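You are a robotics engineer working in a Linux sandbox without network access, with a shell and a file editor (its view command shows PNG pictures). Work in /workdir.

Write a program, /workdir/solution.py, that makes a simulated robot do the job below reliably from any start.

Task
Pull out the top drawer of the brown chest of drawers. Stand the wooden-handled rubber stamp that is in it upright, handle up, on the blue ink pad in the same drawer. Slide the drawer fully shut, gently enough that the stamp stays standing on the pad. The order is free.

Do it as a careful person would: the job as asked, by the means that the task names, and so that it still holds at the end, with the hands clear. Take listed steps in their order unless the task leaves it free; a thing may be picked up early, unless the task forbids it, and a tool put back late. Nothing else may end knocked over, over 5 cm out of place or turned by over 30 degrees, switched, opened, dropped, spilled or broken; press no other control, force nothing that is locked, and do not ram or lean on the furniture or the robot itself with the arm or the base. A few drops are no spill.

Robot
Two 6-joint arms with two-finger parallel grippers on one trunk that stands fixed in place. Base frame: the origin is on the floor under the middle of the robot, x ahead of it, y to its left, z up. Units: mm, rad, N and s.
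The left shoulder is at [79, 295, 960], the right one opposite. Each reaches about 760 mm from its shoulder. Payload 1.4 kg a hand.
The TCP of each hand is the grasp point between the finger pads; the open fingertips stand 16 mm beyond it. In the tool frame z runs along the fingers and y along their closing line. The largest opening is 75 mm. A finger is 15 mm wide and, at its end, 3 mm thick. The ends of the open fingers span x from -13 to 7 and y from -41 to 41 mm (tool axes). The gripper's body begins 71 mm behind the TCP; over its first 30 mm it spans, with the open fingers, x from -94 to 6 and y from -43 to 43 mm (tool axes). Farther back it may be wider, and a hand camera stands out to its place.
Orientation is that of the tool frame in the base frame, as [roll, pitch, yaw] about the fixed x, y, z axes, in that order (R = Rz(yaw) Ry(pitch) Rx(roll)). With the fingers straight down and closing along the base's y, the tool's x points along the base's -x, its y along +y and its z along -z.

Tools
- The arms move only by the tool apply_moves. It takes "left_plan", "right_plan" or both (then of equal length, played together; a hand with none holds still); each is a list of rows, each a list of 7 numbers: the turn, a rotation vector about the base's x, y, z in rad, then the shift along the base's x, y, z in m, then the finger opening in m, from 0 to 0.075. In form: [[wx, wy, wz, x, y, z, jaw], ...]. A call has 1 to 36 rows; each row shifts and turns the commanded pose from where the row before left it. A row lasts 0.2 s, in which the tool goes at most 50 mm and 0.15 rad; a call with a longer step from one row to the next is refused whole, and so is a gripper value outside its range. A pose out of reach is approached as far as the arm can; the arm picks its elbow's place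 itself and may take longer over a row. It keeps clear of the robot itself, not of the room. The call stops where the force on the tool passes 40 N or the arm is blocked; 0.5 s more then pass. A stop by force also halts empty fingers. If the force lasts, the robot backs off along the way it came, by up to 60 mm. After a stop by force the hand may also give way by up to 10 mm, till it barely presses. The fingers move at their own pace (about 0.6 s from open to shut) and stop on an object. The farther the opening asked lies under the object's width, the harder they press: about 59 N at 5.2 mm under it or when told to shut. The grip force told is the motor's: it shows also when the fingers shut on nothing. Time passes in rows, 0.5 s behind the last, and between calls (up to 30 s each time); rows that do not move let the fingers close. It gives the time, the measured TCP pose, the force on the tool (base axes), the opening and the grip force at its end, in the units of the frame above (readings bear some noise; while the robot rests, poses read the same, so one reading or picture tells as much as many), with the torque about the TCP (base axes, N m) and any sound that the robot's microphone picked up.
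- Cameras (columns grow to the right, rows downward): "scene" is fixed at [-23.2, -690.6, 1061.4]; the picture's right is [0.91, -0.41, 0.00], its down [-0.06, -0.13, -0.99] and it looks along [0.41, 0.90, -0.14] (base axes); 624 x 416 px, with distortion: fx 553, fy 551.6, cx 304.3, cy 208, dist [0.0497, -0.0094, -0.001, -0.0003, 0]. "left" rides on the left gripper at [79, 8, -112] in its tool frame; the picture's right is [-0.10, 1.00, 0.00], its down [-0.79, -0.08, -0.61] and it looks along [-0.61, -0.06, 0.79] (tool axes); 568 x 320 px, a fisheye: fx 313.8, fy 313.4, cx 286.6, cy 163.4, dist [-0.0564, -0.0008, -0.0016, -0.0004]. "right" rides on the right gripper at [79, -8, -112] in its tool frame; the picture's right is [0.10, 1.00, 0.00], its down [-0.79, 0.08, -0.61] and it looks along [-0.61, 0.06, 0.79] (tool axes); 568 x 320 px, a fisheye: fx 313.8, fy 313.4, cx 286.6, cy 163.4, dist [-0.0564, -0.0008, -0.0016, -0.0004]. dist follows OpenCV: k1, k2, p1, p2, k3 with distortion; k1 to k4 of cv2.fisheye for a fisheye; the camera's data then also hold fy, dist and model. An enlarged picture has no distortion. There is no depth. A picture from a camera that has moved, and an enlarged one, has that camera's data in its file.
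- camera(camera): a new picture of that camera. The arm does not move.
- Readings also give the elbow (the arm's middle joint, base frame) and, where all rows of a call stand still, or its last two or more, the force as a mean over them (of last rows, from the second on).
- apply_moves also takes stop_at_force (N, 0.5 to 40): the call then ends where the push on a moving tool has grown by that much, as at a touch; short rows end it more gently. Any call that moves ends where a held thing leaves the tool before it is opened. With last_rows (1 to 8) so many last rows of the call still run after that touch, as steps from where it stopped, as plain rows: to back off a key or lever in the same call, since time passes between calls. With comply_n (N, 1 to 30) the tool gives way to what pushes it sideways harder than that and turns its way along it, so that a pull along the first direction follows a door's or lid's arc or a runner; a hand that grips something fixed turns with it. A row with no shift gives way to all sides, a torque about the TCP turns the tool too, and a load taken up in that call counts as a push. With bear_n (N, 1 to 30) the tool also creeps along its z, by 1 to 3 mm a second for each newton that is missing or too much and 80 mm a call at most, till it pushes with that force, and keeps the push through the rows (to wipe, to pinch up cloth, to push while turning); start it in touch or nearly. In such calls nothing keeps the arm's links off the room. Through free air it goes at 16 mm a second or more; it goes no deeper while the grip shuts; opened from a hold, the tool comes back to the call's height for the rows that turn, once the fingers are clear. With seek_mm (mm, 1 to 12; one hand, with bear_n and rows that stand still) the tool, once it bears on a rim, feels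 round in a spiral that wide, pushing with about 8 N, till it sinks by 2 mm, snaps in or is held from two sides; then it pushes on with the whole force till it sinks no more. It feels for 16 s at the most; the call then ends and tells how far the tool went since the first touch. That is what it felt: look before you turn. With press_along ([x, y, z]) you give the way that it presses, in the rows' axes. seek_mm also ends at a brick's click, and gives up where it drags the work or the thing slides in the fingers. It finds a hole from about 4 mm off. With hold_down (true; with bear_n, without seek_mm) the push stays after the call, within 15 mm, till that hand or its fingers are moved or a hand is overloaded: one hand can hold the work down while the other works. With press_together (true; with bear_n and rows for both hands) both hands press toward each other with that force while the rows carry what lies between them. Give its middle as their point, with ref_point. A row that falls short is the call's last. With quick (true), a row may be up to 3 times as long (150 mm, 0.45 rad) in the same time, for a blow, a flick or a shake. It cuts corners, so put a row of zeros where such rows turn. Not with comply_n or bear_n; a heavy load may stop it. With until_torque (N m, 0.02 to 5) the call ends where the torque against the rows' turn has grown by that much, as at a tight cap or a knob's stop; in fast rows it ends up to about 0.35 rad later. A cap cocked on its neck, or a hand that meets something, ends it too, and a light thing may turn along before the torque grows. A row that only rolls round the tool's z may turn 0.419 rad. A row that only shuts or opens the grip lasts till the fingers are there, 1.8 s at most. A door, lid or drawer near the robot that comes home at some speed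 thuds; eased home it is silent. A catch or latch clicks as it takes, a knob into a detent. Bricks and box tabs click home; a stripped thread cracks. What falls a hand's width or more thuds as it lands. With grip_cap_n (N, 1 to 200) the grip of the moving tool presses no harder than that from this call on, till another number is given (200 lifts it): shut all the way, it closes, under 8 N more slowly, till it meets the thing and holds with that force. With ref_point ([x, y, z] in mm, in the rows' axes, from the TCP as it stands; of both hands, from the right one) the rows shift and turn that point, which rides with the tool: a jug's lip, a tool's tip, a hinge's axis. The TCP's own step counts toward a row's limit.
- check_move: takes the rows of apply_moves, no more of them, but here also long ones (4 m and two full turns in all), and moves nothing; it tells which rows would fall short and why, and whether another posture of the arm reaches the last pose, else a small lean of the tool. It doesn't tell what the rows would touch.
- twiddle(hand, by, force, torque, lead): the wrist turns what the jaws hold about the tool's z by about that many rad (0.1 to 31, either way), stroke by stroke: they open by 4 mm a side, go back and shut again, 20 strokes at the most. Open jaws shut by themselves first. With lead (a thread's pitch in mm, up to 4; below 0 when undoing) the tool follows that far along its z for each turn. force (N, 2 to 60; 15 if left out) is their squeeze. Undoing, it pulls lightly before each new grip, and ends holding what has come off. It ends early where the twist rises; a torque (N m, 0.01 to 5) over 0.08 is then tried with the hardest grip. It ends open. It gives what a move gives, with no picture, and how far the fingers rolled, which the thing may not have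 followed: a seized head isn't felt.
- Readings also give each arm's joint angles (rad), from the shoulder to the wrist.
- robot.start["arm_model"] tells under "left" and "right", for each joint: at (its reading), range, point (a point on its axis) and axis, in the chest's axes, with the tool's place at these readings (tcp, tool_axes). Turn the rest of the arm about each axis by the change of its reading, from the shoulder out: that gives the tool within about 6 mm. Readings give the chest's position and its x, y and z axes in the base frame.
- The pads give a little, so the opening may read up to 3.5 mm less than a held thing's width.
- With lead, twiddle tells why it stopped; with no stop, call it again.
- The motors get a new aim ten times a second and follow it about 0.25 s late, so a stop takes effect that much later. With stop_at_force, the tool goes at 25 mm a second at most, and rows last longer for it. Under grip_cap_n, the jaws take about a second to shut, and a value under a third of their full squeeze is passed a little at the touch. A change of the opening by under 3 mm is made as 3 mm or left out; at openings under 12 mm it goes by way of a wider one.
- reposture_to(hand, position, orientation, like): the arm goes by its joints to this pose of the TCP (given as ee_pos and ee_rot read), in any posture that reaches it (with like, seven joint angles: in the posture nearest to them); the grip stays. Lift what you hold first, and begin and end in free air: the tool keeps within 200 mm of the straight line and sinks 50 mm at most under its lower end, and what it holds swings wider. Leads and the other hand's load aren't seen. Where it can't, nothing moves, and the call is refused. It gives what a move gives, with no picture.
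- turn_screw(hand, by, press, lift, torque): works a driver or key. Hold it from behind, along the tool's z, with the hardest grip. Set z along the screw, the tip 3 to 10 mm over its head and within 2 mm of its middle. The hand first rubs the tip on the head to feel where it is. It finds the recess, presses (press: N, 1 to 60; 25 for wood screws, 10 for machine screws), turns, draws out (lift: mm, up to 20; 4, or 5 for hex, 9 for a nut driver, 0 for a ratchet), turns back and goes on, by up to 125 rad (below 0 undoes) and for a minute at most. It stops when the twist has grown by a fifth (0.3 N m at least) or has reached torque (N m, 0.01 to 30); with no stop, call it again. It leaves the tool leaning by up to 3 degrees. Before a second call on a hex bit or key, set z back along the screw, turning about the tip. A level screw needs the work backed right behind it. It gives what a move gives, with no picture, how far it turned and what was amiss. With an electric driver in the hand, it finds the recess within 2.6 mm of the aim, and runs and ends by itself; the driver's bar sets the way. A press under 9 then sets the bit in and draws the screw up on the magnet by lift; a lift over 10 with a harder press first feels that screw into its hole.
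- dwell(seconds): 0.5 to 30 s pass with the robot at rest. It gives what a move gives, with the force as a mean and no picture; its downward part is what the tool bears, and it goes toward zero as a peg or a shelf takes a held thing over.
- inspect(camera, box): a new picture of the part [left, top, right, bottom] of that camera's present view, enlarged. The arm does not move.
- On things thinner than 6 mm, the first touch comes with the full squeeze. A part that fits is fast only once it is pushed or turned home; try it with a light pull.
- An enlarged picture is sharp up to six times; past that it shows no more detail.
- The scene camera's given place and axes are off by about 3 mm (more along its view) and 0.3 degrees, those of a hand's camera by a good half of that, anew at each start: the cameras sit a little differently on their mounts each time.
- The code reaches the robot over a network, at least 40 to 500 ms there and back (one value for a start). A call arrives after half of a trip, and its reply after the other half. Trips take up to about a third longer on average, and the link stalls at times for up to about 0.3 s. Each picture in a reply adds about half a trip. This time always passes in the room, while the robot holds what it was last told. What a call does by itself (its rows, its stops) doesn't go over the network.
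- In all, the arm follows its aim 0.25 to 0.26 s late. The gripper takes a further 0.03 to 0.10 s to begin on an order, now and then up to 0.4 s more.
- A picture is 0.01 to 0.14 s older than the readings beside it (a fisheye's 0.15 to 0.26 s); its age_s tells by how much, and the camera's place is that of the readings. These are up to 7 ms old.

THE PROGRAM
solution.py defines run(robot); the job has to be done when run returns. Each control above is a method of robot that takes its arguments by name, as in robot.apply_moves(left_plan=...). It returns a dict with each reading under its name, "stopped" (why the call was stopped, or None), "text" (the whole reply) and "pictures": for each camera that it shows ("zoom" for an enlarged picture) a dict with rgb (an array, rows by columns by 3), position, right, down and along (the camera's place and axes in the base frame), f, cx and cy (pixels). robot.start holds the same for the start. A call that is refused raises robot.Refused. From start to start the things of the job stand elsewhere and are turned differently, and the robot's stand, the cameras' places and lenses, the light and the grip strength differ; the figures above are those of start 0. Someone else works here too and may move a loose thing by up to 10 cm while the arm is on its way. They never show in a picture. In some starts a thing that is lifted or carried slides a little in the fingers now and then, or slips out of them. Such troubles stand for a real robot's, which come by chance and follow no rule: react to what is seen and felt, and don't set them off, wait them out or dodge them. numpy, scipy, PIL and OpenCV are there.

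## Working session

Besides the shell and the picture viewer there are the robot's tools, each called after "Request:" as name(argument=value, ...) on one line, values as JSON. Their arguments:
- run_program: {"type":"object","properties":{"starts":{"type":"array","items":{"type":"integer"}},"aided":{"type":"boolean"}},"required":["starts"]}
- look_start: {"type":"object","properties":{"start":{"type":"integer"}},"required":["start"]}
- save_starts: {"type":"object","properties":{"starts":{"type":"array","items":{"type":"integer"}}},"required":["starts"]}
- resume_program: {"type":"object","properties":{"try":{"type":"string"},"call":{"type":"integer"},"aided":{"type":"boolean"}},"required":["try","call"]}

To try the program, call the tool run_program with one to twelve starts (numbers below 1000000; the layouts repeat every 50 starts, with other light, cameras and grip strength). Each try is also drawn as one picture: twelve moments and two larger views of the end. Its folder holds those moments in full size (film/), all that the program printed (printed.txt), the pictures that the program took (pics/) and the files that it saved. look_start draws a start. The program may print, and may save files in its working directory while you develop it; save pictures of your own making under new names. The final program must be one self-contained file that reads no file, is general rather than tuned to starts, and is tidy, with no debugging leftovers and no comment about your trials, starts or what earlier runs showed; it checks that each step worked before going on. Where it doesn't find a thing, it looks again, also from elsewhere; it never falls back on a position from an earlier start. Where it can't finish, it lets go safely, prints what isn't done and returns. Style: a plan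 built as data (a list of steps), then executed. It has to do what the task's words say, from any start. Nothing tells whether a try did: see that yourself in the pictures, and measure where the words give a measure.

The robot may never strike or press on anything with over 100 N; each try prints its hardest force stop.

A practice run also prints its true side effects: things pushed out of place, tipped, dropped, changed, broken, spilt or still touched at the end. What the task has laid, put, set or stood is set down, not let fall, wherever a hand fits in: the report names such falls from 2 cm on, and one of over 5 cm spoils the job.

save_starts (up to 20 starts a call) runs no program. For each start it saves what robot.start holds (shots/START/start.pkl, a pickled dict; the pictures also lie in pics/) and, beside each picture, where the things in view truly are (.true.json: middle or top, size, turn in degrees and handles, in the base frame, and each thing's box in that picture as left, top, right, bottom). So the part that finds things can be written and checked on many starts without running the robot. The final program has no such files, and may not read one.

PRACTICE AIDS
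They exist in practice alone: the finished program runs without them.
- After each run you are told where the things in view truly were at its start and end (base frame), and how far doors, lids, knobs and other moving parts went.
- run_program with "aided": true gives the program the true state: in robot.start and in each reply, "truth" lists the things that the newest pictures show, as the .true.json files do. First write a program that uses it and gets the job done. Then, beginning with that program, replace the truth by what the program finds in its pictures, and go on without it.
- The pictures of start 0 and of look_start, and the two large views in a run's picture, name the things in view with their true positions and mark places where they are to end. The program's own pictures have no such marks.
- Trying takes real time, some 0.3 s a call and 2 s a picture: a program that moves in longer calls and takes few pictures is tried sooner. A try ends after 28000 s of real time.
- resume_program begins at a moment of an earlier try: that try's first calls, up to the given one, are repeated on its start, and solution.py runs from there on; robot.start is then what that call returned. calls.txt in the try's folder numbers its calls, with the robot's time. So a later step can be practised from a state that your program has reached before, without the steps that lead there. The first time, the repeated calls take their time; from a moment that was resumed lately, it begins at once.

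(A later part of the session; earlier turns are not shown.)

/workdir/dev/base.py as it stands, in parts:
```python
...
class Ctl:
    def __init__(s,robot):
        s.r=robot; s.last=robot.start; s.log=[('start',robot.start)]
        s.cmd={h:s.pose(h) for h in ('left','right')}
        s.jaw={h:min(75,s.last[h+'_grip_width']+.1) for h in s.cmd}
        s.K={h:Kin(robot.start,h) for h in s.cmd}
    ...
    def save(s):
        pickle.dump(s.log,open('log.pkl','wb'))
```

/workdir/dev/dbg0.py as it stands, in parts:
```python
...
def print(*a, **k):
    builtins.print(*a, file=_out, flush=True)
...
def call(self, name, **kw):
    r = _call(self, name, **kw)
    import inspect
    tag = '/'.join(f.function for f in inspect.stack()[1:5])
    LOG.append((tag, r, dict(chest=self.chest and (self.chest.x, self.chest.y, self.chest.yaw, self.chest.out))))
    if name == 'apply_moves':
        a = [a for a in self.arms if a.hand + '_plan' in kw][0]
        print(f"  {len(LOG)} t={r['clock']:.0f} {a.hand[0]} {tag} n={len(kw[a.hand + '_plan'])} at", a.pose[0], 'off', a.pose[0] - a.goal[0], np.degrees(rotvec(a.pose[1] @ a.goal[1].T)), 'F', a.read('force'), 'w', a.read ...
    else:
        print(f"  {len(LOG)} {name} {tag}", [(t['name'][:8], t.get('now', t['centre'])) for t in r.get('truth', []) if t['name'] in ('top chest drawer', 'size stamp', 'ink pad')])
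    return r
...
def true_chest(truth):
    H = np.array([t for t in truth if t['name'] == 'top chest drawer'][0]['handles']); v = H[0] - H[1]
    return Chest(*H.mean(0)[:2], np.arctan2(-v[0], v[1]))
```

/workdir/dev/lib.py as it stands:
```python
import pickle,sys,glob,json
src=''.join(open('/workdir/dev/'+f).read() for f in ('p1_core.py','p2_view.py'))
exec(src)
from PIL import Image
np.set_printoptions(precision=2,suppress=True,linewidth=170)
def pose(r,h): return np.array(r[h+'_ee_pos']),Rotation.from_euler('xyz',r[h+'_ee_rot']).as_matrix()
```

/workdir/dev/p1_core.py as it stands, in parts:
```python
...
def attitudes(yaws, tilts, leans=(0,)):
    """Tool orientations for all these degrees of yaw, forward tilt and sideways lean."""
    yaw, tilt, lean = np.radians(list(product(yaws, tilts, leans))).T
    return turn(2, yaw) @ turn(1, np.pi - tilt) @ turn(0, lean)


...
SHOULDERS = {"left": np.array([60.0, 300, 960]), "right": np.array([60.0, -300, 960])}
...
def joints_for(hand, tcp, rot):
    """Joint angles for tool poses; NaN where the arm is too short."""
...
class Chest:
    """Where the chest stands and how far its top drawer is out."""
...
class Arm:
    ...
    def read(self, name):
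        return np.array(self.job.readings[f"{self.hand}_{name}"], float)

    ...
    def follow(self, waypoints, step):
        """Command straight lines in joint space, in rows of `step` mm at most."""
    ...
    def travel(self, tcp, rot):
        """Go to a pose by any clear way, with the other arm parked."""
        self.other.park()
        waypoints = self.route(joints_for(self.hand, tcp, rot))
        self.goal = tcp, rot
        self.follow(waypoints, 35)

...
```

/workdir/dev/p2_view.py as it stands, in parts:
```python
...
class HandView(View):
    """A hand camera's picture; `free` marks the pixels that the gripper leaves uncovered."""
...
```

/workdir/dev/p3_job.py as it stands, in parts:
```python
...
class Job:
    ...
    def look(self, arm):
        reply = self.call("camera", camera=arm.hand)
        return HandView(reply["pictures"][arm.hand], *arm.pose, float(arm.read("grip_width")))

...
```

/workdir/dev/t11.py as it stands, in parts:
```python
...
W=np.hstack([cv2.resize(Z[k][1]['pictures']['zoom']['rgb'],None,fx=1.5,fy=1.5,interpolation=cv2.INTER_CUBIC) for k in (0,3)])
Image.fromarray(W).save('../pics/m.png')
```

```bash
cd /workdir; for s in 0 2 3 6 7 8 9 10 13 14; do echo "== $s"; grep -E "^(transfer|MOVED|TILT|width|RESULT|home|.*Trouble:)" runs/014_start$s/out.txt | cut -c1-170; done; sed -n '/^transfer/,/^RESULT/p' runs/014_start3/out.txt | cut -c1-210; for s in 0 2 7 10; do grep -E "^slide|heard|stopped in" runs/014_start$s/out.txt | tail -n 6 | cut -c1-200; echo; done
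```

```text
== 0
transfer right merit 0 room 8 z [-0.2 -0.1 -1. ] x [-0.9 -0.5  0.2] spin [  -0.   -0. -107.]
width 28.6
RESULT [-5.2 -3.5 66.5] 0.0
<run_path>.Trouble: the right arm was stopped (stopped in row 3 (right hand): the force on the tool passed its limit at 40 N (the readings are from after the stop); the c
== 2
transfer left merit 20 room 26 z [ 0.1 -0.2 -1. ] x [-0.3  0.9 -0.2] spin [  0.   0. -33.]
width 28.5
RESULT [ 4.   0.8 66.5] 0.9999999999999887
<run_path>.Trouble: the right arm was stopped (stopped in row 3 (right hand): the force on the tool passed its limit at 40 N (the readings are from after the stop); the c
== 3
transfer left merit 2 room 21 z [ 0.4 -0.7 -0.5] x [-0.3  0.4 -0.9] spin [  0.   0. 117.]
width 28.1
TILT {'name': 'size stamp', 'centre': [547.0, 220.0, 794.0], 'size': [62.0, 30.0, 78.0], 'yaw': 164.0, 'tilt': 101, 'foot_top_z': [771.0, 817.0]}
RESULT [18.3 70.7 54.5] -6.000000000000034
home True
== 6
transfer right merit 16 room 24 z [-0.2 -0.1 -1. ] x [-0.9 -0.3  0.2] spin [  0.   0. -71.]
width 28.6
RESULT [ 5.8  8.  66.5] -1.0000000000000013
home True
== 7
transfer left merit 11 room 18 z [-0.1 -0.1 -1. ] x [-0.8 -0.6  0.2] spin [0. 0. 8.]
width 27.6
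RESULT [ 6.2 -2.4 66.5] 0.0
<run_path>.Trouble: the right arm was stopped (stopped in row 3 (right hand): the force on the tool passed its limit at 40 N (the readings are from after the stop); the c
== 8
transfer left merit 12 room 24 z [-0.1 -0.1 -1. ] x [-0.8 -0.6  0.2] spin [  -0.   -0. -159.]
width 28.0
RESULT [-2.3 -9.1 66.5] -1.0000000000000013
home True
== 9
transfer left merit 16 room 26 z [ 0.  0. -1.] x [-0.5 -0.9 -0. ] spin [  -0.   -0. -132.]
width 28.2
RESULT [-7.9  0.1 66.5] -1.0000000000000142
home True
== 10
transfer right merit 7 room 12 z [-0.  0. -1.] x [ 0.3 -0.9 -0. ] spin [  0.   0. -69.]
width 28.5
RESULT [-10.7  11.   66.5] 0.0
<run_path>.Trouble: the left arm was stopped (stopped in row 3 (left hand): the force on the tool passed its limit at 40 N (the readings are from after the stop); the com
== 13
transfer right merit 2 room 21 z [ 0.4  0.7 -0.5] x [-0.3 -0.4 -0.9] spin [  0.   0. -83.]
width 28.6
RESULT [ 9.4  8.5 66.5] 1.0000000000000013
home True
== 14
transfer right merit 16 room 25 z [ 0.3  0.  -0.9] x [-0.9  0.  -0.3] spin [ 0.  0. 28.]
width 28.3
RESULT [-7.   7.  66.5] -1.0000000000000142
home True
transfer left merit 2 room 21 z [ 0.4 -0.7 -0.5] x [-0.3  0.4 -0.9] spin [  0.   0. 117.]
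  39 t=82 l send/follow/travel/run n=8 at [493.9  90.7 864.6] off [-2.5 -0.8  4.7] [ 0.1 -0.1  0.1] F [-7.3  1.6  3.4] w 65.5  
  40 t=84 l send/settle/run/<module> n=2 at [494.9  90.9 857.7] off [-1.5 -0.6 -2.2] [0.3 0.5 0.3] F [-4.3  1.   0.8] w 65.5  
  41 t=85 l send/settle/run/<module> n=2 at [496.7  92.4 859.5] off [ 0.3  0.9 -0.4] [-0.2 -0.   0. ] F [-3.3 -0.3  1. ] w 65.5  
  42 camera look/run/<module>/_run_code [('top ches', 315.2), ('size sta', [521.0, 49.0, 808.0]), ('ink pad', [527.0, 180.0, 777.0])]
  43 t=87 l send/glide/run/<module> n=7 at [520.6  54.3 833.2] off [0.4 4.  0.8] [-0.5 -0.2 -0.4] F [-4.3  1.9  2.5] w 65.5  
  44 t=88 l send/settle/run/<module> n=2 at [521.   50.1 833. ] off [ 0.8 -0.2  0.6] [-0.  -0.4 -0.3] F [-0.2 -0.6  0.4] w 65.5  
  45 camera look/run/<module>/_run_code [('top ches', 315.2), ('size sta', [521.0, 49.0, 808.0]), ('ink pad', [527.0, 180.0, 777.0])]
  46 t=90 l send/grip/run/<module> n=2 at [521.1  49.8 833.2] off [ 0.9 -0.5  0.8] [-0.2 -0.3 -0.1] F [-2.2  2.1  2. ] w 28.1  
width 28.1
  47 t=92 l send/glide/run/<module> n=6 at [518.1  51.2 848.4] off [ -2.1   0.9 -14. ] [ 0.5  1.4 -0. ] F [-0.4  0.1 -3.7] w 28.1  
  48 camera look/run/<module>/_run_code [('top ches', 315.2), ('size sta', [522.0, 53.0, 825.0]), ('ink pad', [527.0, 180.0, 777.0])]
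  49 t=99 l send/glide/run/<module> n=26 at [520.5 139.2 860.1] off [ 1.2 -4.2 -2.3] [-0.4  0.7 -0.3] F [-7.3  8.  -0.9] w 28.1  
  50 t=100 l send/settle/run/<module> n=2 at [520.4 141.9 858.6] off [ 1.1 -1.5 -3.8] [-0.2  0.4  0. ] F [ 2.2 -2.6 -0.2] w 28.1  
  51 t=101 l send/settle/run/<module> n=2 at [518.3 145.1 853.6] off [-1.   1.7 -8.8] [0.3 0.7 0. ] F [ 3.1 -4.7 -1.9] w 28.1  
  52 t=102 l send/settle/run/<module> n=2 at [518.2 145.  861.3] off [-1.1  1.6 -1.1] [0.5 0.5 0.2] F [ 0.   0.5 -1.9] w 28.1  
  53 t=104 l send/settle/run/<module> n=2 at [519.5 143.9 862.7] off [0.2 0.5 0.3] [ 0.1 -0.   0.3] F [ 1.1 -1.2 -2.1] w 28.1  
  54 camera look/run/<module>/_run_code [('top ches', 315.2), ('size sta', [526.0, 156.0, 845.0]), ('ink pad', [524.0, 191.0, 777.0])]
[{'name': 'size stamp', 'centre': [526.0, 156.0, 845.0], 'size': [62.0, 30.0, 78.0], 'yaw': 170.0, 'tilt': 3, 'foot_top_z': [805.0, 885.0]}]
  55 t=106 l send/glide/run/<module> n=5 at [523.6 141.1 857. ] off [ 4.3 -2.3 14.1] [-0.9 -1.5  0.2] F [-0.1 -1.2  0.5] w 28.1  
  56 camera look/run/<module>/_run_code [('top ches', 315.2), ('size sta', [530.0, 153.0, 840.0]), ('ink pad', [524.0, 191.0, 777.0])]
[{'name': 'size stamp', 'centre': [530.0, 153.0, 840.0], 'size': [62.0, 30.0, 78.0], 'yaw': 170.0, 'tilt': 3, 'foot_top_z': [799.0, 880.0]}]
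  57 t=107 l send/follow/relax/run n=1 at [523.4 141.1 856.6] off [-0.2  0.  -0.4] [ 0.1  0.2 -0. ] F [-4.6  4.9 -0.7] w 28.1  
  58 t=109 l send/grip/run/<module> n=2 at [523.7 141.4 856.8] off [ 0.1  0.3 -0.2] [ 0.1  0.2 -0. ] F [-1.3  0.7 -0.8] w 65.9  
  59 t=111 l send/glide/run/<module> n=6 at [500.1 103.8 890.1] off [2.4 2.6 5.6] [-0.1 -0.2 -0. ] F [-5.1  7.2 -0.9] w 65.9  
  60 camera look/run/<module>/_run_code [('top ches', 315.2), ('size sta', [547.0, 220.0, 794.0]), ('ink pad', [523.0, 189.0, 777.0])]
TILT {'name': 'size stamp', 'centre': [547.0, 220.0, 794.0], 'size': [62.0, 30.0, 78.0], 'yaw': 164.0, 'tilt': 101, 'foot_top_z': [771.0, 817.0]}
RESULT [18.3 70.7 54.5] -6.000000000000034
slide 12 5.6 force 19.9 give 3.2 [-17.2  -2.4   0. ] [-0.1 -0.1 -1.4] [  0.  -12.1   2.4]
  90 t=183 r send/follow/slide/press_home n=4 at [600.  107.4 832.7] off [148.4 -12.6   2.7] [ 1.  -0.5 -1.3] F [-19.   -5.1  -0.4] w 0.0  [('heard', 'click')]
slide 6 -6.0 force 21.2 give 3.2 [-19.   -5.1  -0.4] [ 1.  -0.5 -1.3] [  0.  -12.6   2.7]
slide -6 -7.4 force 21.1 give 3.2 [-28.2  -8.2   1.5] [-1.3  0.5 -2.1] [  0.  -13.1   2.3]
  92 t=186 r send/follow/slide/press_home n=4 at [596.5 104.  823.6] off [144.9 -16.   -6.4] [-3.8  2.3 -2.1] F [-5.2 -5.   2.3] w 0.0 stopped in row 3 (right hand): the force on the tool passed its l
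<run_path>.Trouble: the right arm was stopped (stopped in row 3 (right hand): the force on the tool passed its limit at 40 N (the readings are from after the stop); the commanded pose is now the measu

slide 14 10.3 force 17.9 give 2.86 [-19.6  -4.    1.4] [ 0.  -0.5 -1.3] [ 0.  -7.2  8.5]
slide 10 4.1 force 20.0 give 2.86 [-18.5  -1.7   1.1] [ 0.7 -0.7 -0.9] [ 0.  -8.1  8.9]
  93 t=170 r send/follow/slide/press_home n=4 at [642.7  51.4 838.6] off [182.4  -8.6   8.6] [-0.3  0.2 -1.4] F [-27.2  -6.5   3.4] w 0.0  [('heard', 'click')]
slide 4 1.3 force 21.4 give 2.85 [-27.2  -6.5   3.4] [-0.3  0.2 -1.4] [ 0.  -8.6  8.6]
  94 t=171 r send/follow/slide/press_home n=4 at [639.1  48.7 828.6] off [178.8 -11.3  -1.4] [-2.3  2.1 -1.5] F [-3.1 -0.3  0.3] w 0.0 stopped in row 3 (right hand): the force on the tool passed its l
<run_path>.Trouble: the right arm was stopped (stopped in row 3 (right hand): the force on the tool passed its limit at 40 N (the readings are from after the stop); the commanded pose is now the measu

slide 13 5.7 force 19.0 give 3.2 [-19.   -3.5   0. ] [-0.2 -0.2 -1.7] [  0.  -11.6   2.6]
slide 6 -5.8 force 20.3 give 3.2 [-17.   -0.8  -1.7] [ 0.8 -0.5 -1.3] [  0.  -12.2   2.9]
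  89 t=191 r send/follow/slide/press_home n=4 at [605.  108.2 832.8] off [152.3 -11.8   2.8] [-0.2 -0.2 -1.8] F [-25.8  -8.3   1.7] w 0.0  [('heard', 'click')]
slide -6 -11.0 force 20.2 give 3.2 [-25.8  -8.3   1.7] [-0.2 -0.2 -1.8] [  0.  -11.8   2.8]
  90 t=192 r send/follow/slide/press_home n=4 at [600.7 106.  826.8] off [148.  -14.   -3.2] [-3.3  2.  -1.5] F [-10.   -6.4   1.4] w 0.0 stopped in row 3 (right hand): the force on the tool passed it
<run_path>.Trouble: the right arm was stopped (stopped in row 3 (right hand): the force on the tool passed its limit at 40 N (the readings are from after the stop); the commanded pose is now the measu

slide 16 13.2 force 17.1 give 3.08 [-15.8   0.5   0.7] [ 0.1 -0.8  1.1] [0.  4.5 8.1]
slide 13 8.3 force 19.6 give 3.08 [-20.5   2.9   1.6] [-0.6 -0.7  0.9] [0.  4.9 7.7]
slide 8 0.9 force 21.5 give 3.08 [-20.6   3.3   1.1] [-1.5 -1.2  0.8] [0.  5.5 7.8]
slide 1 -10.5 force 22.6 give 3.08 [-20.1   3.9  -0.5] [-2.2 -1.5  0.7] [0.  6.4 8.7]
  78 t=166 l send/follow/slide/press_home n=4 at [605.5 -94.6 831.6] off [153.2   5.4   1.6] [-1.1  0.1 -0.5] F [ 2.5 -2.9 -1. ] w 0.0 stopped in row 3 (left hand): the force on the tool passed its li
<run_path>.Trouble: the left arm was stopped (stopped in row 3 (left hand): the force on the tool passed its limit at 40 N (the readings are from after the stop); the commanded pose is now the measure
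```

```bash
cd /workdir/dev; python3 - <<'E'
s=open('dbg0.py').read()
s=s.replace("LOG.append((tag, r, dict(chest=","LOG.append((tag, r, dict(aim={a.hand: a.aim for a in self.arms}, goal={a.hand: a.goal for a in self.arms}, hand=[h for h in SHOULDERS if h + '_plan' in kw], chest=")
open('dbg0.py','w').write(s)
E
cat > x4.py <<'E'
def run(robot):
    job = Job(robot)
    job.chest = true_chest(robot.start['truth'])
    rng = np.random.default_rng(1)
    for a in job.arms:
        for p, t in (((280, 20, 1000), 0), ((440, 100, 900), 40), ((380, -80, 860), 10)):
            sg = 1 if a.hand == 'left' else -1
            a.travel(np.array([p[0], sg * (250 - p[1]), p[2]], float), attitudes([0], [t])[0])
            q0 = joints_for(a.hand, *a.aim)
            for d in (0.06, 0.03, 0.0, -0.01, -0.06, -0.03, 0, 0.005, 0.01):
                s = np.array([1, -1, 1, 1, 1, 1])
                b = a.joints
                a.follow([q0 + d * s], 8)
                print('Q', a.hand, d, 'lead', 1000 * (q0 + d * s - a.joints) * s, 'moved', 1000 * (a.joints - b) * s)
E
cat p1_core.py p2_view.py p3_job.py dbg0.py x4.py > ../solution.py
```

```text
(no output)
```

Request:
run_program(starts=[3,9], aided=true)

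```text
start 3: the program ran to its end; ended at 94 s after 62 calls; force stops 0; side effects: none; picture: runs/015_start3/film.png
truly, at the start (base frame, mm): top chest drawer middle [755.0, -50.0, 810.0], slid to 0.0 (shut 0.0, open 343.0); heel strap middle [650.0, 230.0, 1015.0], turned to 0.0 degrees (shut 0.0, open 150.0); heel strap middle [650.0, 140.0, 1015.0], turned to 0.0 degrees (shut 0.0, open 150.0); right finished sandal middle [701.0, 229.0, 991.0], turned 0.0 degrees; left finished sandal middle [701.0, 141.0, 991.0], turned 0.0 degrees
truly, at the end (base frame, mm): top chest drawer middle [755.0, -50.0, 810.0], slid to 0.0 (shut 0.0, open 343.0); marker pen middle [680.0, -320.0, 959.0], turned -80.0 degrees; index card middle [720.0, -130.0, 951.0], turned -90.0 degrees; kitchen scale tare button middle [784.0, -385.0, 969.0], slid to -0.0 (shut 0.0, open 2.0); heel strap middle [650.0, 230.0, 1015.0], turned to 0.0 degrees (shut 0.0, open 150.0)
truly, parts that move: top chest drawer slides from 0 (shut) to 343 (open) mm: 0 at the start, 0 to 0 on the way, 0 at the end; heel strap turns from 0 (shut) to 150 (open) degrees: 0 at the start, 0 to 0 on the way, 0 at the end; heel strap turns from 0 (shut) to 150 (open) degrees: 0 at the start, 0 to 0 on the way, 0 at the end; heel strap turns from 0 (shut) to 150 (open) degrees: 0 at the start, 0 to 0 on the way, 0 at the end; kitchen scale tare button slides from 0 (shut) to 2 (open) mm: -0 at the start, -0 to -0 on the way, -0 at the end; second chest drawer slides from 0 (shut) to 343 (open) mm: 0 at the start, 0 to 0 on the way, 0 at the end

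start 9: the program ran to its end; ended at 82 s after 62 calls; force stops 0; side effects: none; picture: runs/015_start9/film.png
truly, at the start (base frame, mm): top chest drawer middle [805.0, 0.0, 810.0], slid to 0.0 (shut 0.0, open 343.0); heel strap middle [700.0, 280.0, 1015.0], turned to 0.0 degrees (shut 0.0, open 150.0); heel strap middle [700.0, 190.0, 1015.0], turned to 0.0 degrees (shut 0.0, open 150.0)
truly, at the end (base frame, mm): top chest drawer middle [805.0, 0.0, 810.0], slid to 0.0 (shut 0.0, open 343.0); marker pen middle [730.0, -270.0, 959.0], turned -80.0 degrees
truly, parts that move: top chest drawer slides from 0 (shut) to 343 (open) mm: 0 at the start, 0 to 0 on the way, 0 at the end; heel strap turns from 0 (shut) to 150 (open) degrees: 0 at the start, 0 to 0 on the way, 0 at the end; heel strap turns from 0 (shut) to 150 (open) degrees: 0 at the start, 0 to 0 on the way, 0 at the end; kitchen scale tare button slides from 0 (shut) to 2 (open) mm: -0 at the start, -0 to -0 on the way, -0 at the end; heel strap turns from 0 (shut) to 150 (open) degrees: 0 at the start, 0 to 0 on the way, 0 at the end
```

```bash
cd /workdir; grep "^Q" runs/015_start3/out.txt; echo;  grep "^Q" runs/015_start9/out.txt | awk 'NR%9==1||NR%9==3||NR%9==5||NR%9==7'
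```

```text
Q left 0.06 lead [ 2.9  4.   0.7  7.1 10.8  6.5] moved [57.1 64.3 58.4 57.7 52.  51.9]
Q left 0.03 lead [ -3.8  -8.3 -11.4  -4.   -6.3  -4.3] moved [-23.3 -17.7 -17.9 -19.  -12.9 -19.2]
Q left 0.0 lead [ -2.7 -11.  -13.3  -1.7  -7.8  -6.3] moved [-31.1 -27.4 -28.  -32.2 -28.4 -28.1]
Q left -0.01 lead [-4.  -6.2 -6.2 -9.1 -6.5 -7.6] moved [ -8.7 -14.8 -17.1  -2.6 -11.3  -8.7]
Q left -0.06 lead [-2.5 -7.  -7.7 -6.  -9.4 -3.9] moved [-51.5 -49.2 -48.5 -53.1 -47.1 -53.7]
Q left -0.03 lead [2.8 2.3 2.1 4.7 5.2 1.3] moved [24.6 20.7 20.2 19.2 15.4 24.7]
Q left 0 lead [3.6 7.8 3.1 6.1 5.4 2. ] moved [29.2 24.5 29.  28.6 29.8 29.3]
Q left 0.005 lead [2.  2.8 1.1 4.2 7.3 2.4] moved [ 6.7 10.   7.   6.9  3.1  4.7]
Q left 0.01 lead [2.9 3.9 1.3 1.3 6.1 4.5] moved [4.1 3.9 4.8 7.9 6.2 2.9]
Q left 0.06 lead [3.8 8.6 6.1 3.9 6.  1.8] moved [54.1 42.3 59.5 45.3 56.1 55. ]
Q left 0.03 lead [ -0.7 -10.1 -10.3  -5.4  -6.7   0.2] moved [-25.4 -11.3 -13.6 -20.7 -17.2 -28.4]
Q left 0.0 lead [ -4.3 -11.4 -12.7  -1.2  -6.4  -6.1] moved [-26.4 -28.8 -27.6 -34.1 -30.3 -23.7]
Q left -0.01 lead [-2.9 -9.8 -8.7 -4.9 -5.4 -6.8] moved [-11.4 -11.6 -14.   -6.3 -11.   -9.3]
Q left -0.06 lead [ -2.   -9.7 -13.1  -3.4  -6.2  -5. ] moved [-51.  -50.1 -45.6 -51.5 -49.2 -51.8]
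Q left -0.03 lead [ 4.3 13.2  7.1  5.2  5.1  1.4] moved [23.7  7.2  9.7 21.4 18.7 23.7]
Q left 0 lead [ 2.8 11.5  5.2  4.9  5.2  3. ] moved [31.5 31.6 31.9 30.3 29.9 28.4]
Q left 0.005 lead [ 2.1 12.9  6.7  9.2  9.1  6.1] moved [5.7 3.7 3.5 0.6 1.2 1.9]
Q left 0.01 lead [ 4.7 11.1  4.1 11.7  5.3  6.2] moved [2.4 6.8 7.6 2.6 8.8 4.8]
Q left 0.06 lead [ 3.9 12.   6.9  3.6  2.9  1.7] moved [61.4 41.5 38.4 70.9 49.5 67.2]
Q left 0.03 lead [-3.3 -7.2 -4.5 -9.9 -7.5 -4.2] moved [-22.7 -10.7 -18.6 -16.6 -19.6 -24.1]
Q left 0.0 lead [ -1.8 -11.6 -12.4  -2.3  -5.9  -0.2] moved [-31.6 -25.6 -22.1 -37.6 -31.6 -34. ]
Q left -0.01 lead [  0.7  -9.4  -9.2  -2.6 -11.   -2.9] moved [-12.4 -12.2 -13.2  -9.6  -4.8  -7.3]
Q left -0.06 lead [-4.  -9.3 -9.  -4.1 -8.6 -3. ] moved [-45.3 -50.1 -50.3 -48.5 -52.4 -49.9]
Q left -0.03 lead [ 2.4 15.1  4.1  1.4  7.5  0.5] moved [23.5  5.7 16.9 24.5 13.9 26.4]
Q left 0 lead [3.9 8.2 0.4 7.8 5.2 2.2] moved [28.6 36.9 33.8 23.6 32.3 28.3]
Q left 0.005 lead [ 5.  12.2  3.4 -0.7  4.6  3.2] moved [ 3.8  1.   2.  13.6  5.7  4. ]
Q left 0.01 lead [ 0.8  9.6  3.6  3.5  9.  -0.8] moved [9.2 7.6 4.8 0.7 0.5 9.1]
Q right 0.06 lead [6.9 0.8 2.5 6.  7.6 3.6] moved [62.8 44.2 39.7 64.6 49.7 67.8]
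Q right 0.03 lead [ -0.2 -10.7  -9.6  -1.5  -7.9  -1.8] moved [-22.9 -18.5 -17.9 -22.5 -14.5 -24.7]
Q right 0.0 lead [-4.3 -5.8 -9.  -2.6 -5.3 -7.9] moved [-25.9 -34.9 -30.6 -28.9 -32.6 -23.9]
Q right -0.01 lead [ -3.6  -7.4 -10.9  -3.3  -2.3  -9.2] moved [-10.7  -8.3  -8.1  -9.2 -13.   -8.7]
Q right -0.06 lead [-3.3 -6.1 -4.7 -5.  -6.  -2.6] moved [-50.3 -51.4 -56.2 -48.3 -46.3 -56.6]
Q right -0.03 lead [5.6 9.7 6.5 6.8 2.8 7.2] moved [21.1 14.3 18.8 18.2 21.2 20.2]
Q right 0 lead [1.8 4.7 5.4 6.1 9.6 6.4] moved [33.8 35.  31.1 30.7 23.2 30.8]
Q right 0.005 lead [1.8 2.3 1.4 6.9 9.  3.4] moved [5.  7.4 9.  4.2 5.6 8. ]
Q right 0.01 lead [5.1 6.9 3.7 3.8 2.7 6.7] moved [ 1.8  0.4  2.7  8.1 11.3  1.7]
Q right 0.06 lead [ 3.  12.   7.2 -1.1  7.1  2.5] moved [63.9 34.9 61.6 49.7 45.6 68.4]
Q right 0.03 lead [-3.4 -4.1 -2.4 -9.4 -2.3 -5.7] moved [-23.6 -13.8 -20.4 -21.7 -20.6 -21.8]
Q right 0.0 lead [-3.  -9.  -6.  -1.1 -5.3 -3. ] moved [-30.3 -25.1 -26.4 -38.3 -27.  -32.7]
Q right -0.01 lead [-4.5 -9.9 -7.5 -3.9 -6.6 -6.1] moved [-8.6 -9.1 -8.5 -7.2 -8.7 -6.9]
Q right -0.06 lead [ -2.1 -12.3  -8.9  -8.6  -8.5  -6.4] moved [-52.3 -47.6 -48.6 -45.3 -48.1 -49.7]
Q right -0.03 lead [ 4.1  8.4 -0.5 10.7  6.   9.2] moved [23.8  9.3 21.6 10.7 15.5 14.4]
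Q right 0 lead [ 3.2 10.9  4.3  6.9  4.6  5.3] moved [30.9 27.5 25.2 33.8 31.3 33.9]
Q right 0.005 lead [ 5.1 10.   5.9  7.8  2.4  7.5] moved [3.  5.9 3.4 4.2 7.2 2.8]
Q right 0.01 lead [ 3.1  8.1  1.3 12.7  3.1  7.1] moved [7.  6.9 9.6 0.  4.3 5.4]
Q right 0.06 lead [ 5.3  7.3  8.8 -0.6  7.1  5. ] moved [52.5 38.2 37.7 68.4 56.4 51.2]
Q right 0.03 lead [ -2.6 -11.2  -6.4  -8.3  -5.9  -3.3] moved [-22.1 -11.5 -14.8 -22.3 -17.  -21.7]
Q right 0.0 lead [ -0.7 -12.6 -12.7  -4.3 -10.2  -0. ] moved [-31.9 -28.6 -23.7 -34.  -25.7 -33.3]
Q right -0.01 lead [ -2.3 -11.4 -11.   -4.8  -8.6  -1. ] moved [ -8.4 -11.2 -11.7  -9.5 -11.7  -9.1]
Q right -0.06 lead [  0.7  -4.9   0.6 -15.2  -7.5   2.2] moved [-53.  -56.5 -61.6 -39.5 -51.  -53.1]
Q right -0.03 lead [ 5.9 13.8  2.8  8.   4.2  5.4] moved [24.8 11.3 27.9  6.7 18.3 26.8]
Q right 0 lead [ 6.4  6.  -0.4  3.4  5.9  6. ] moved [29.4 37.7 33.1 34.6 28.3 29.4]
Q right 0.005 lead [ 3.2  9.2 -1.5  5.5  9.9  2.9] moved [8.3 1.9 6.1 2.9 1.  8.1]
Q right 0.01 lead [ 7.3  2.9 -1.2  7.   3.4  8. ] moved [ 0.9 11.3  4.8  3.5 11.5 -0.1]

Q left 0.06 lead [ 1.2 11.   8.3  2.   8.6  4.9] moved [55.1 43.  57.6 52.6 56.5 51.8]
Q left 0.0 lead [-3.2 -3.8 -6.2 -7.4 -2.2 -4.8] moved [-28.1 -33.4 -32.9 -25.8 -34.5 -28. ]
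Q left -0.06 lead [ 0.1 -4.9 -5.9 -5.1 -7.5 -5.3] moved [-52.8 -46.8 -49.5 -54.  -48.  -51. ]
Q left 0 lead [ 3.8  5.2  1.6  7.   4.9 11.4] moved [29.6 36.  35.2 24.8 30.3 23.8]
Q left 0.06 lead [ 1.2 14.4  7.7 -0.5 10.   2.9] moved [53.8 36.9 63.  46.7 59.5 50.4]
Q left 0.0 lead [-2.1 -6.8 -7.8 -2.  -4.2 -3.5] moved [-30.3 -29.5 -24.9 -38.9 -29.  -32. ]
Q left -0.06 lead [  0.8 -10.4 -12.5  -6.8 -11.   -3.2] moved [-53.1 -47.1 -43.2 -53.2 -41.2 -54.2]
Q left 0 lead [2.4 8.2 1.8 8.  4.4 4.2] moved [28.3 31.  28.9 30.4 34.1 31.2]
Q left 0.06 lead [ 2.1 12.9  8.7  1.7  7.2  7. ] moved [61.1 40.5 46.9 57.1 46.1 59.7]
Q left 0.0 lead [-1.3 -7.2 -4.9 -9.1 -8.9 -2. ] moved [-33.5 -29.1 -28.4 -32.6 -24.8 -31.6]
Q left -0.06 lead [-2.8 -7.  -2.8 -9.3 -5.2 -4.9] moved [-49.2 -47.2 -45.9 -53.1 -50.  -48.7]
Q left 0 lead [3.  9.5 2.5 6.9 5.5 6.5] moved [29.6 30.1 30.4 27.5 28.9 31.3]
Q right 0.06 lead [6.4 5.6 5.  6.  8.  5.1] moved [57.9 45.1 39.5 62.7 54.3 62.8]
Q right 0.0 lead [ -1.5  -7.5 -12.   -0.9  -7.2  -5.1] moved [-31.1 -30.8 -29.9 -31.4 -29.5 -33. ]
Q right -0.06 lead [ -3.1  -8.9 -10.   -2.5  -6.8  -6.6] moved [-51.1 -50.6 -52.1 -50.9 -48.5 -52.3]
Q right 0 lead [2.9 7.7 3.5 7.4 7.6 8.4] moved [27.8 34.  34.4 26.1 32.7 23.8]
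Q right 0.06 lead [ 2.7 11.1  7.2  8.1  9.6  3.6] moved [59.5 36.  53.8 46.  43.6 61.5]
Q right 0.0 lead [ -4.6  -8.6 -11.8  -5.8  -2.9  -4.8] moved [-29.5 -30.8 -26.6 -32.7 -26.8 -33.9]
Q right -0.06 lead [ -6.1 -13.2 -15.   -5.5  -2.5  -8.5] moved [-46.8 -43.5 -44.8 -47.4 -53.9 -46.1]
Q right 0 lead [ 3.2 11.9  6.8  7.4 10.9  4.3] moved [28.2 28.8 23.3 32.8 27.6 30.8]
Q right 0.06 lead [-0.   8.5  5.   6.8 12.3  2.8] moved [57.8 38.2 41.3 63.4 51.2 53.3]
Q right 0.0 lead [-3.5 -7.5 -6.9 -6.6 -5.6 -8.8] moved [-27.5 -29.9 -30.9 -29.4 -31.7 -27.8]
Q right -0.06 lead [ -3.   -8.9 -10.5  -2.8  -7.4  -6.7] moved [-52.8 -46.5 -42.2 -55.9 -45.5 -52.7]
Q right 0 lead [ 5.7 11.1  2.8  5.4  8.   5.3] moved [27.1 26.6 28.1 34.1 32.1 32. ]
```

```bash
cd /workdir/dev; cat > data.py <<'E'
from lib import *
def load(pattern):
    out=[]
    for f in sorted(glob.glob(f'/workdir/runs/{pattern}/log.pkl')):
        L=pickle.load(open(f,'rb'))
        for i,e in enumerate(L):
            tag,r=e[:2]
            for h,p in r.get('pictures',{}).items():
                if h in SHOULDERS and len(e)>2 and e[2]['chest'] and tag.startswith('look') and 'drawer' not in tag:
                    tr={t['name']:t for t in r.get('truth',[])}
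                    out.append(dict(id=f.split('/')[-2]+f':{i+1}',view=HandView(p,*pose(r,h),r[h+'_grip_width']),chest=Chest(*e[2]['chest']),truth=tr,jaw=r[h+'_grip_width'],hand=h,r=r))
    return out
def sheet(ims,nc,name='m',labels=None,flip=True):
    h,w=ims[0].shape[:2]; W=np.zeros((h*((len(ims)+nc-1)//nc),w*nc,3),np.uint8)
    for j,im in enumerate(ims):
        if im.ndim==2: im=np.dstack([im]*3)
        im=np.ascontiguousarray(im[::-1,::-1] if flip else im)
        if labels: cv2.putText(im,labels[j],(3,14),0,0.5,(255,0,0),1)
        W[(j//nc)*h:(j//nc+1)*h,(j%nc)*w:(j%nc+1)*w]=im
    Image.fromarray(W).save(f'/workdir/pics/{name}.png')
E
cat > t14.py <<'E'
from data import *
D=load('014_start[2367]')
print(len(D))
sel=[]
for s in ('start2:','start7:','start3:'):
    d=[x for x in D if s in x['id']]; sel+=[d[0],d[-7],d[-6],d[-5],d[-3],d[-1]]
ims=[]
for d in sel:
    im=d['view'].rgb.copy(); e=cv2.morphologyEx(d['view'].free.astype('u1'),cv2.MORPH_GRADIENT,np.ones((2,2)))>0; im[e]=(0,255,0); ims.append(im)
sheet(ims,3,labels=[d['id'] for d in sel])
E
python3 t14.py
```

```text
Traceback (most recent call last):
  File "/workdir/dev/t14.py", line 2, in <module>
    D=load('014_start[2367]')
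  File "/workdir/dev/data.py", line 11, in load
    out.append(dict(id=f.split('/')[-2]+f':{i+1}',view=HandView(p,*pose(r,h),r[h+'_grip_width']),chest=Chest(*e[2]['chest']),truth=tr,jaw=r[h+'_grip_width'],hand=h,r=r))
                                                                   ~~~~^^^^^
  File "/workdir/dev/lib.py", line 6, in pose
    def pose(r,h): return np.array(r[h+'_ee_pos']),Rotation.from_euler('xyz',r[h+'_ee_rot']).as_matrix()
                                   ~^^^^^^^^^^^^^
KeyError: 'right_ee_pos'
```

View /workdir/pics/m.png

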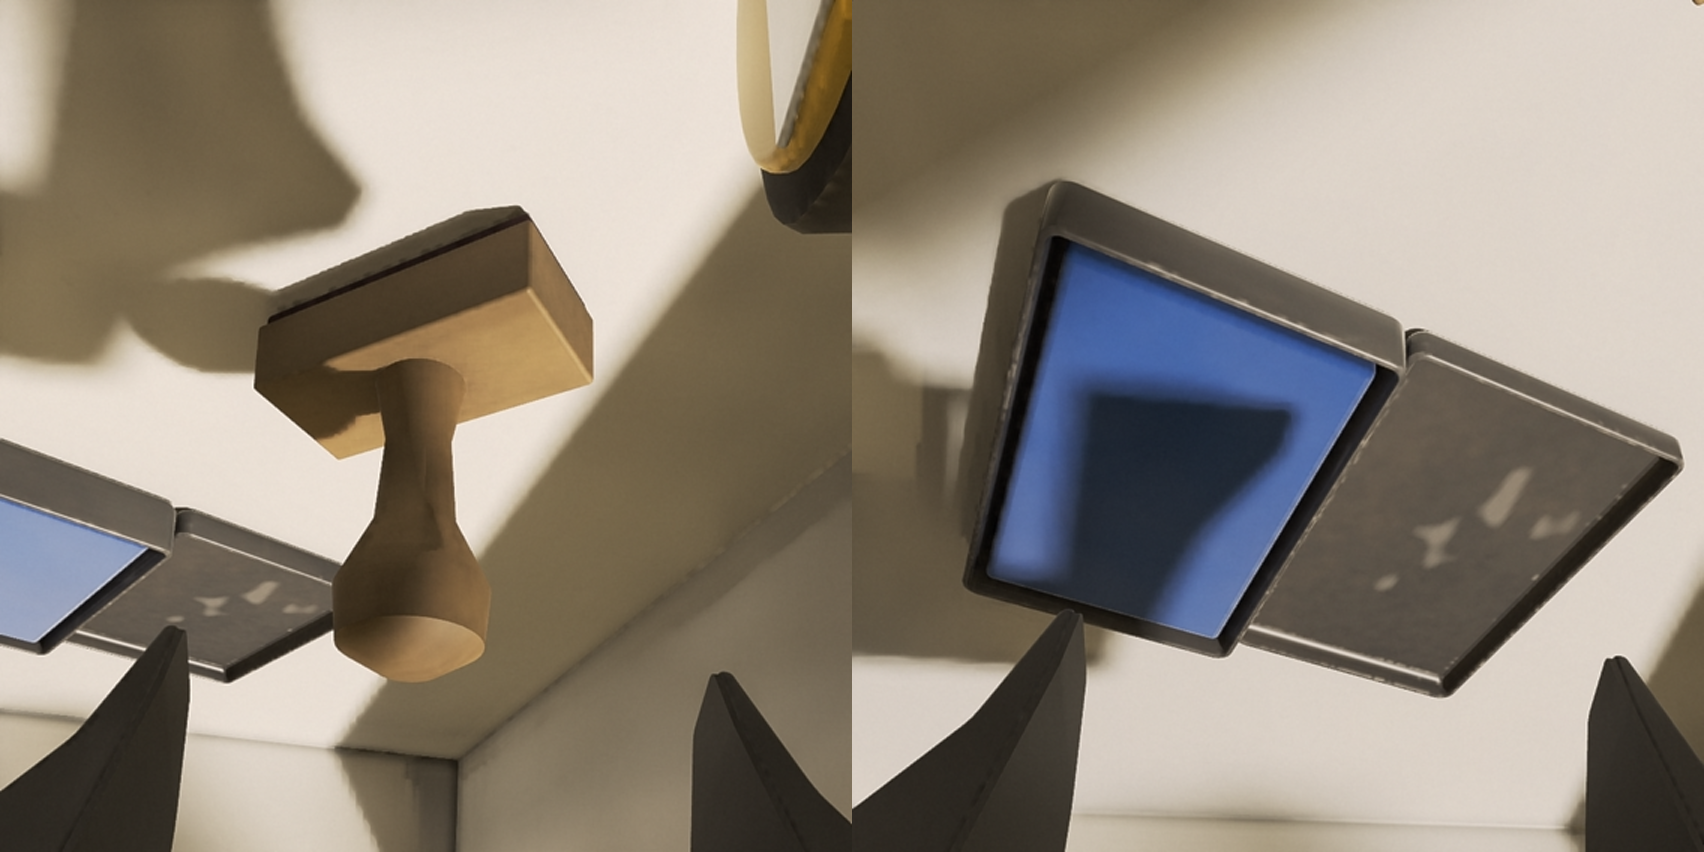

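```bash
cd /workdir/dev; python3 - <<'E'
s=open('data.py').read()
s=s.replace("            tag,r=e[:2]\n","            tag,r=e[:2]\n            if 'left_ee_pos' in r: m=r\n").replace("*pose(r,h),r[h+'_grip_width'])","*pose(m,h),m[h+'_grip_width'])").replace("jaw=r[h+'_grip_width']","jaw=m[h+'_grip_width']")
open('data.py','w').write(s)
E
python3 t14.py
```

```text
32
```

View /workdir/pics/m.png

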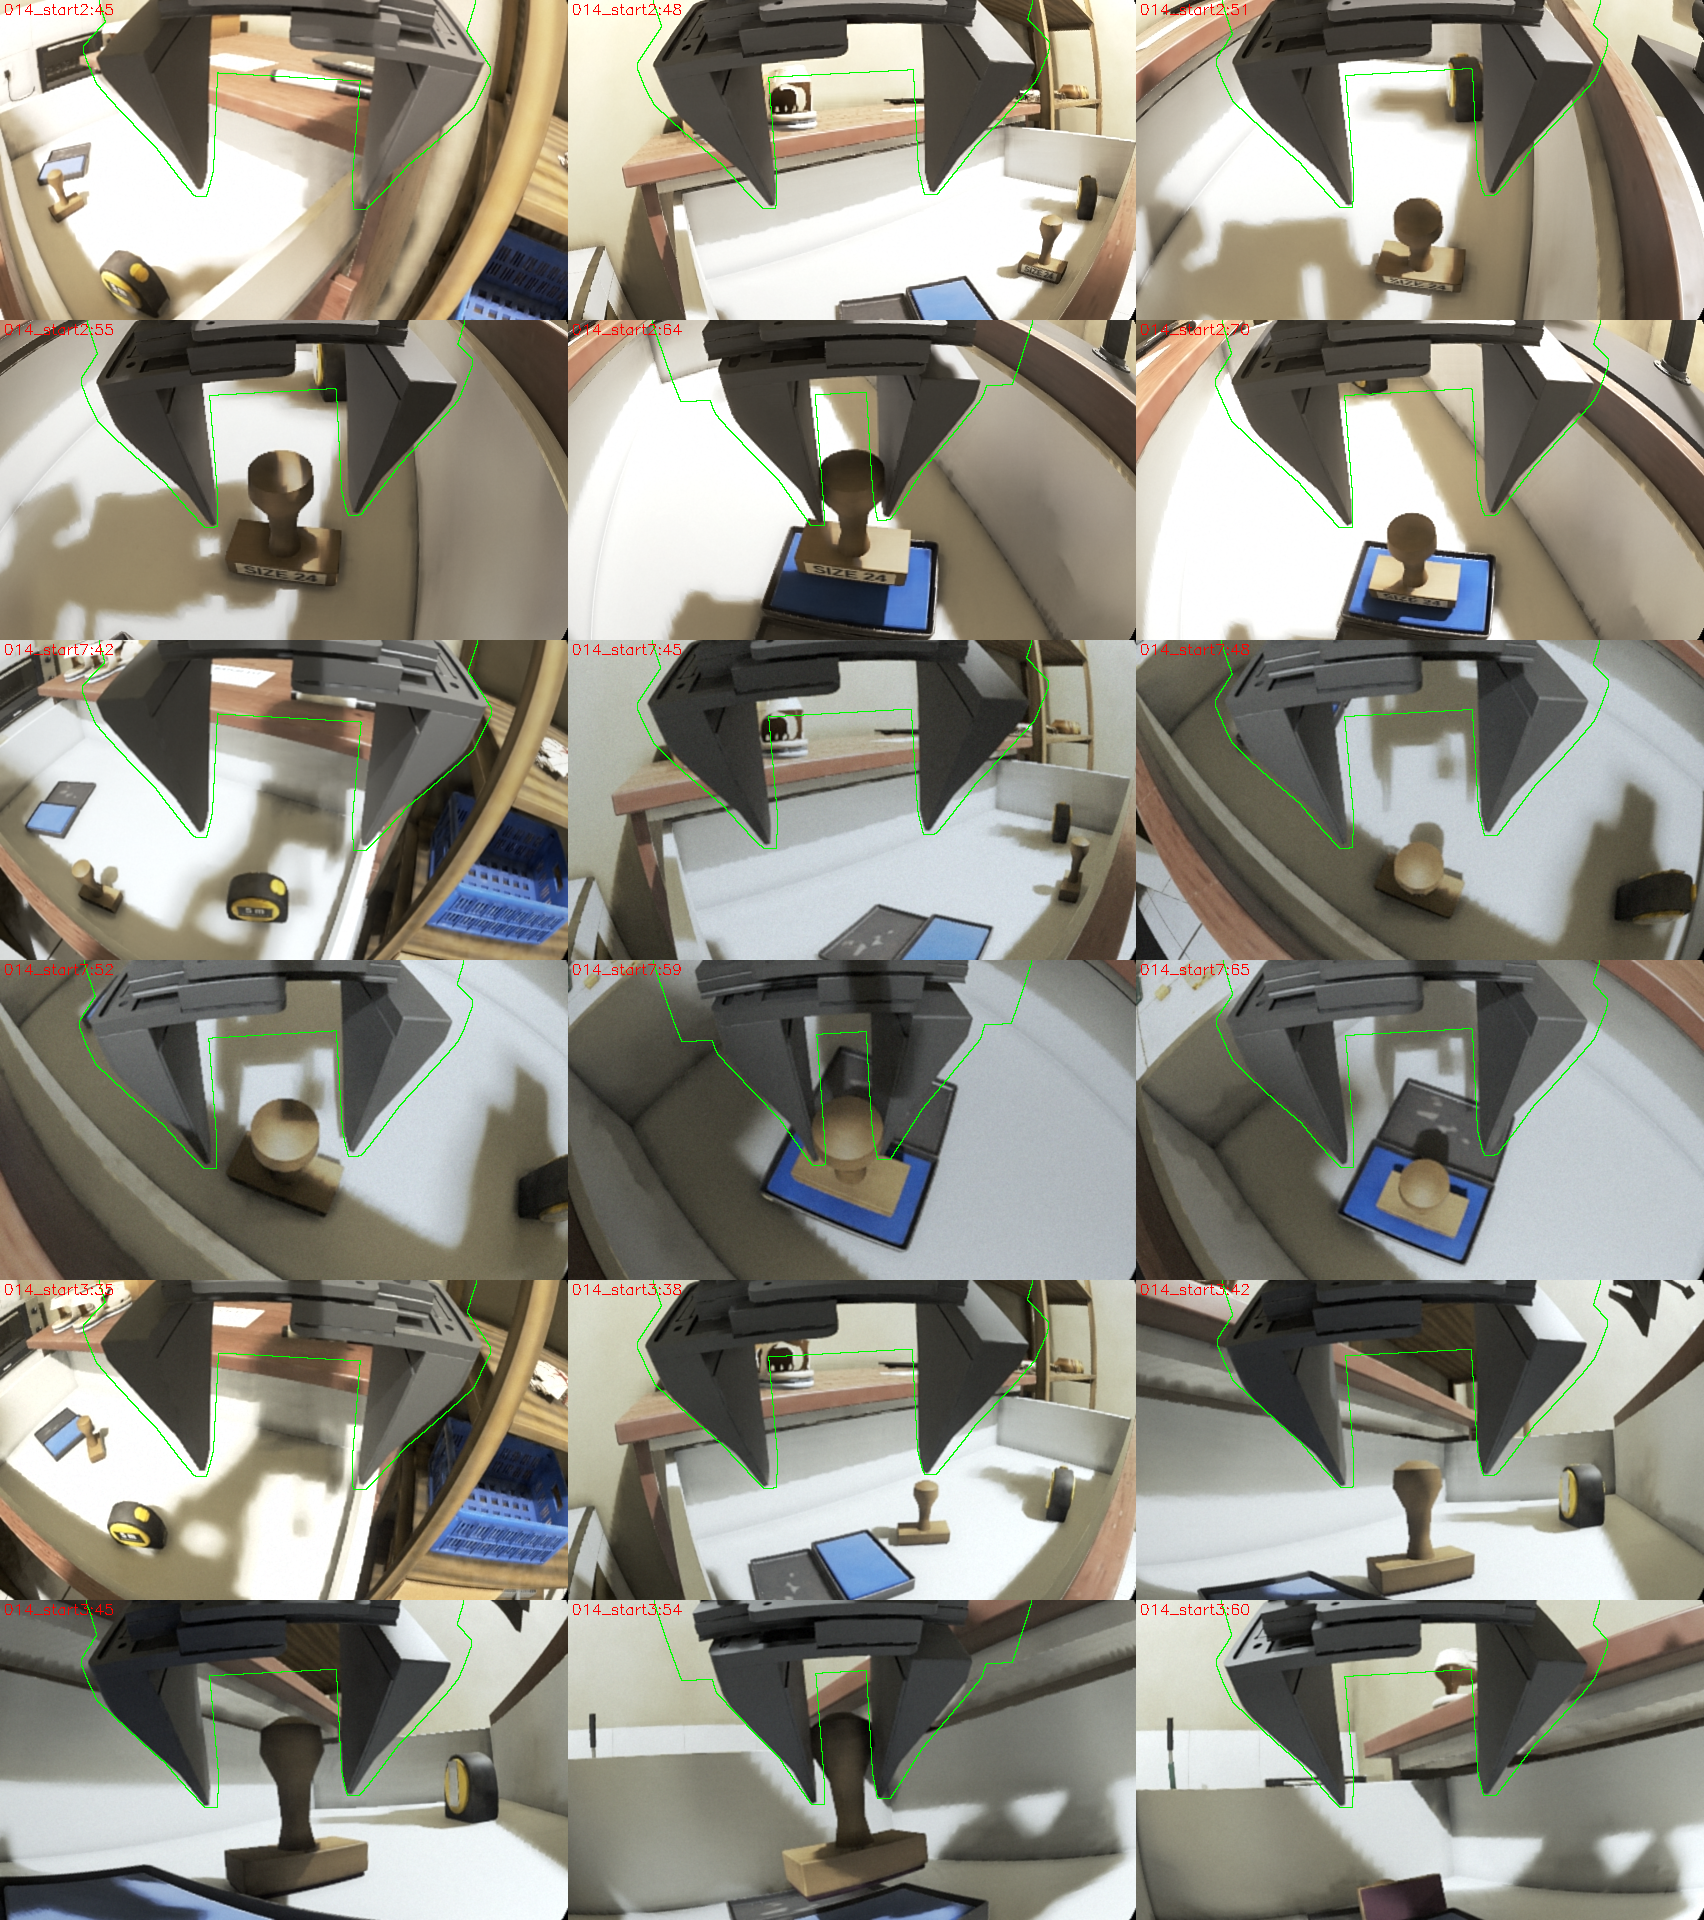

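```bash
cd /workdir/dev; cat > t15.py <<'E'
from data import *
D=load('01[34]_*')
print(len(D))
import matplotlib; matplotlib.use('Agg'); import matplotlib.pyplot as plt
sel=[]
for s in sorted({d['id'].split(':')[0] for d in D if '014' in d['id']}):
    d=[x for x in D if x['id'].startswith(s+':')]; sel+=[d[-5]]
fig,ax=plt.subplots(len(sel)//2,6,figsize=(19,15))
for k,d in enumerate(sel):
    rgb=cv2.GaussianBlur(d['view'].rgb,(0,0),1).astype(float); l=np.log(rgb+8)
    a=ax.flat[3*k:3*k+3]; a[0].imshow(d['view'].rgb[::-1,::-1][100:,150:420]); a[0].set_title(d['id']); a[0].axis('off')
    m=d['view'].free.copy(); m[:,:100]=0; m[:,470:]=0; m[230:]=0
    P=l[m][::7]; C=rgb[m][::7]/255
    a[1].scatter(P[:,1],P[:,0]-P[:,2],c=C*.8,s=2); a[1].set_xlim(2.5,5.7); a[1].set_ylim(-.3,1.3); a[1].grid()
    a[2].scatter(P[:,1],P[:,0]-P[:,1],c=C*.8,s=2); a[2].set_xlim(2.5,5.7); a[2].set_ylim(-.15,.6); a[2].grid()
plt.tight_layout(); plt.savefig('../pics/m.png',dpi=95)
E
python3 t15.py
```

```text
109Traceback (most recent call last):
  File "/workdir/dev/t15.py", line 4, in <module>
    import matplotlib; matplotlib.use('Agg'); import matplotlib.pyplot as plt
    ^^^^^^^^^^^^^^^^^
ModuleNotFoundError: No module named 'matplotlib'
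```

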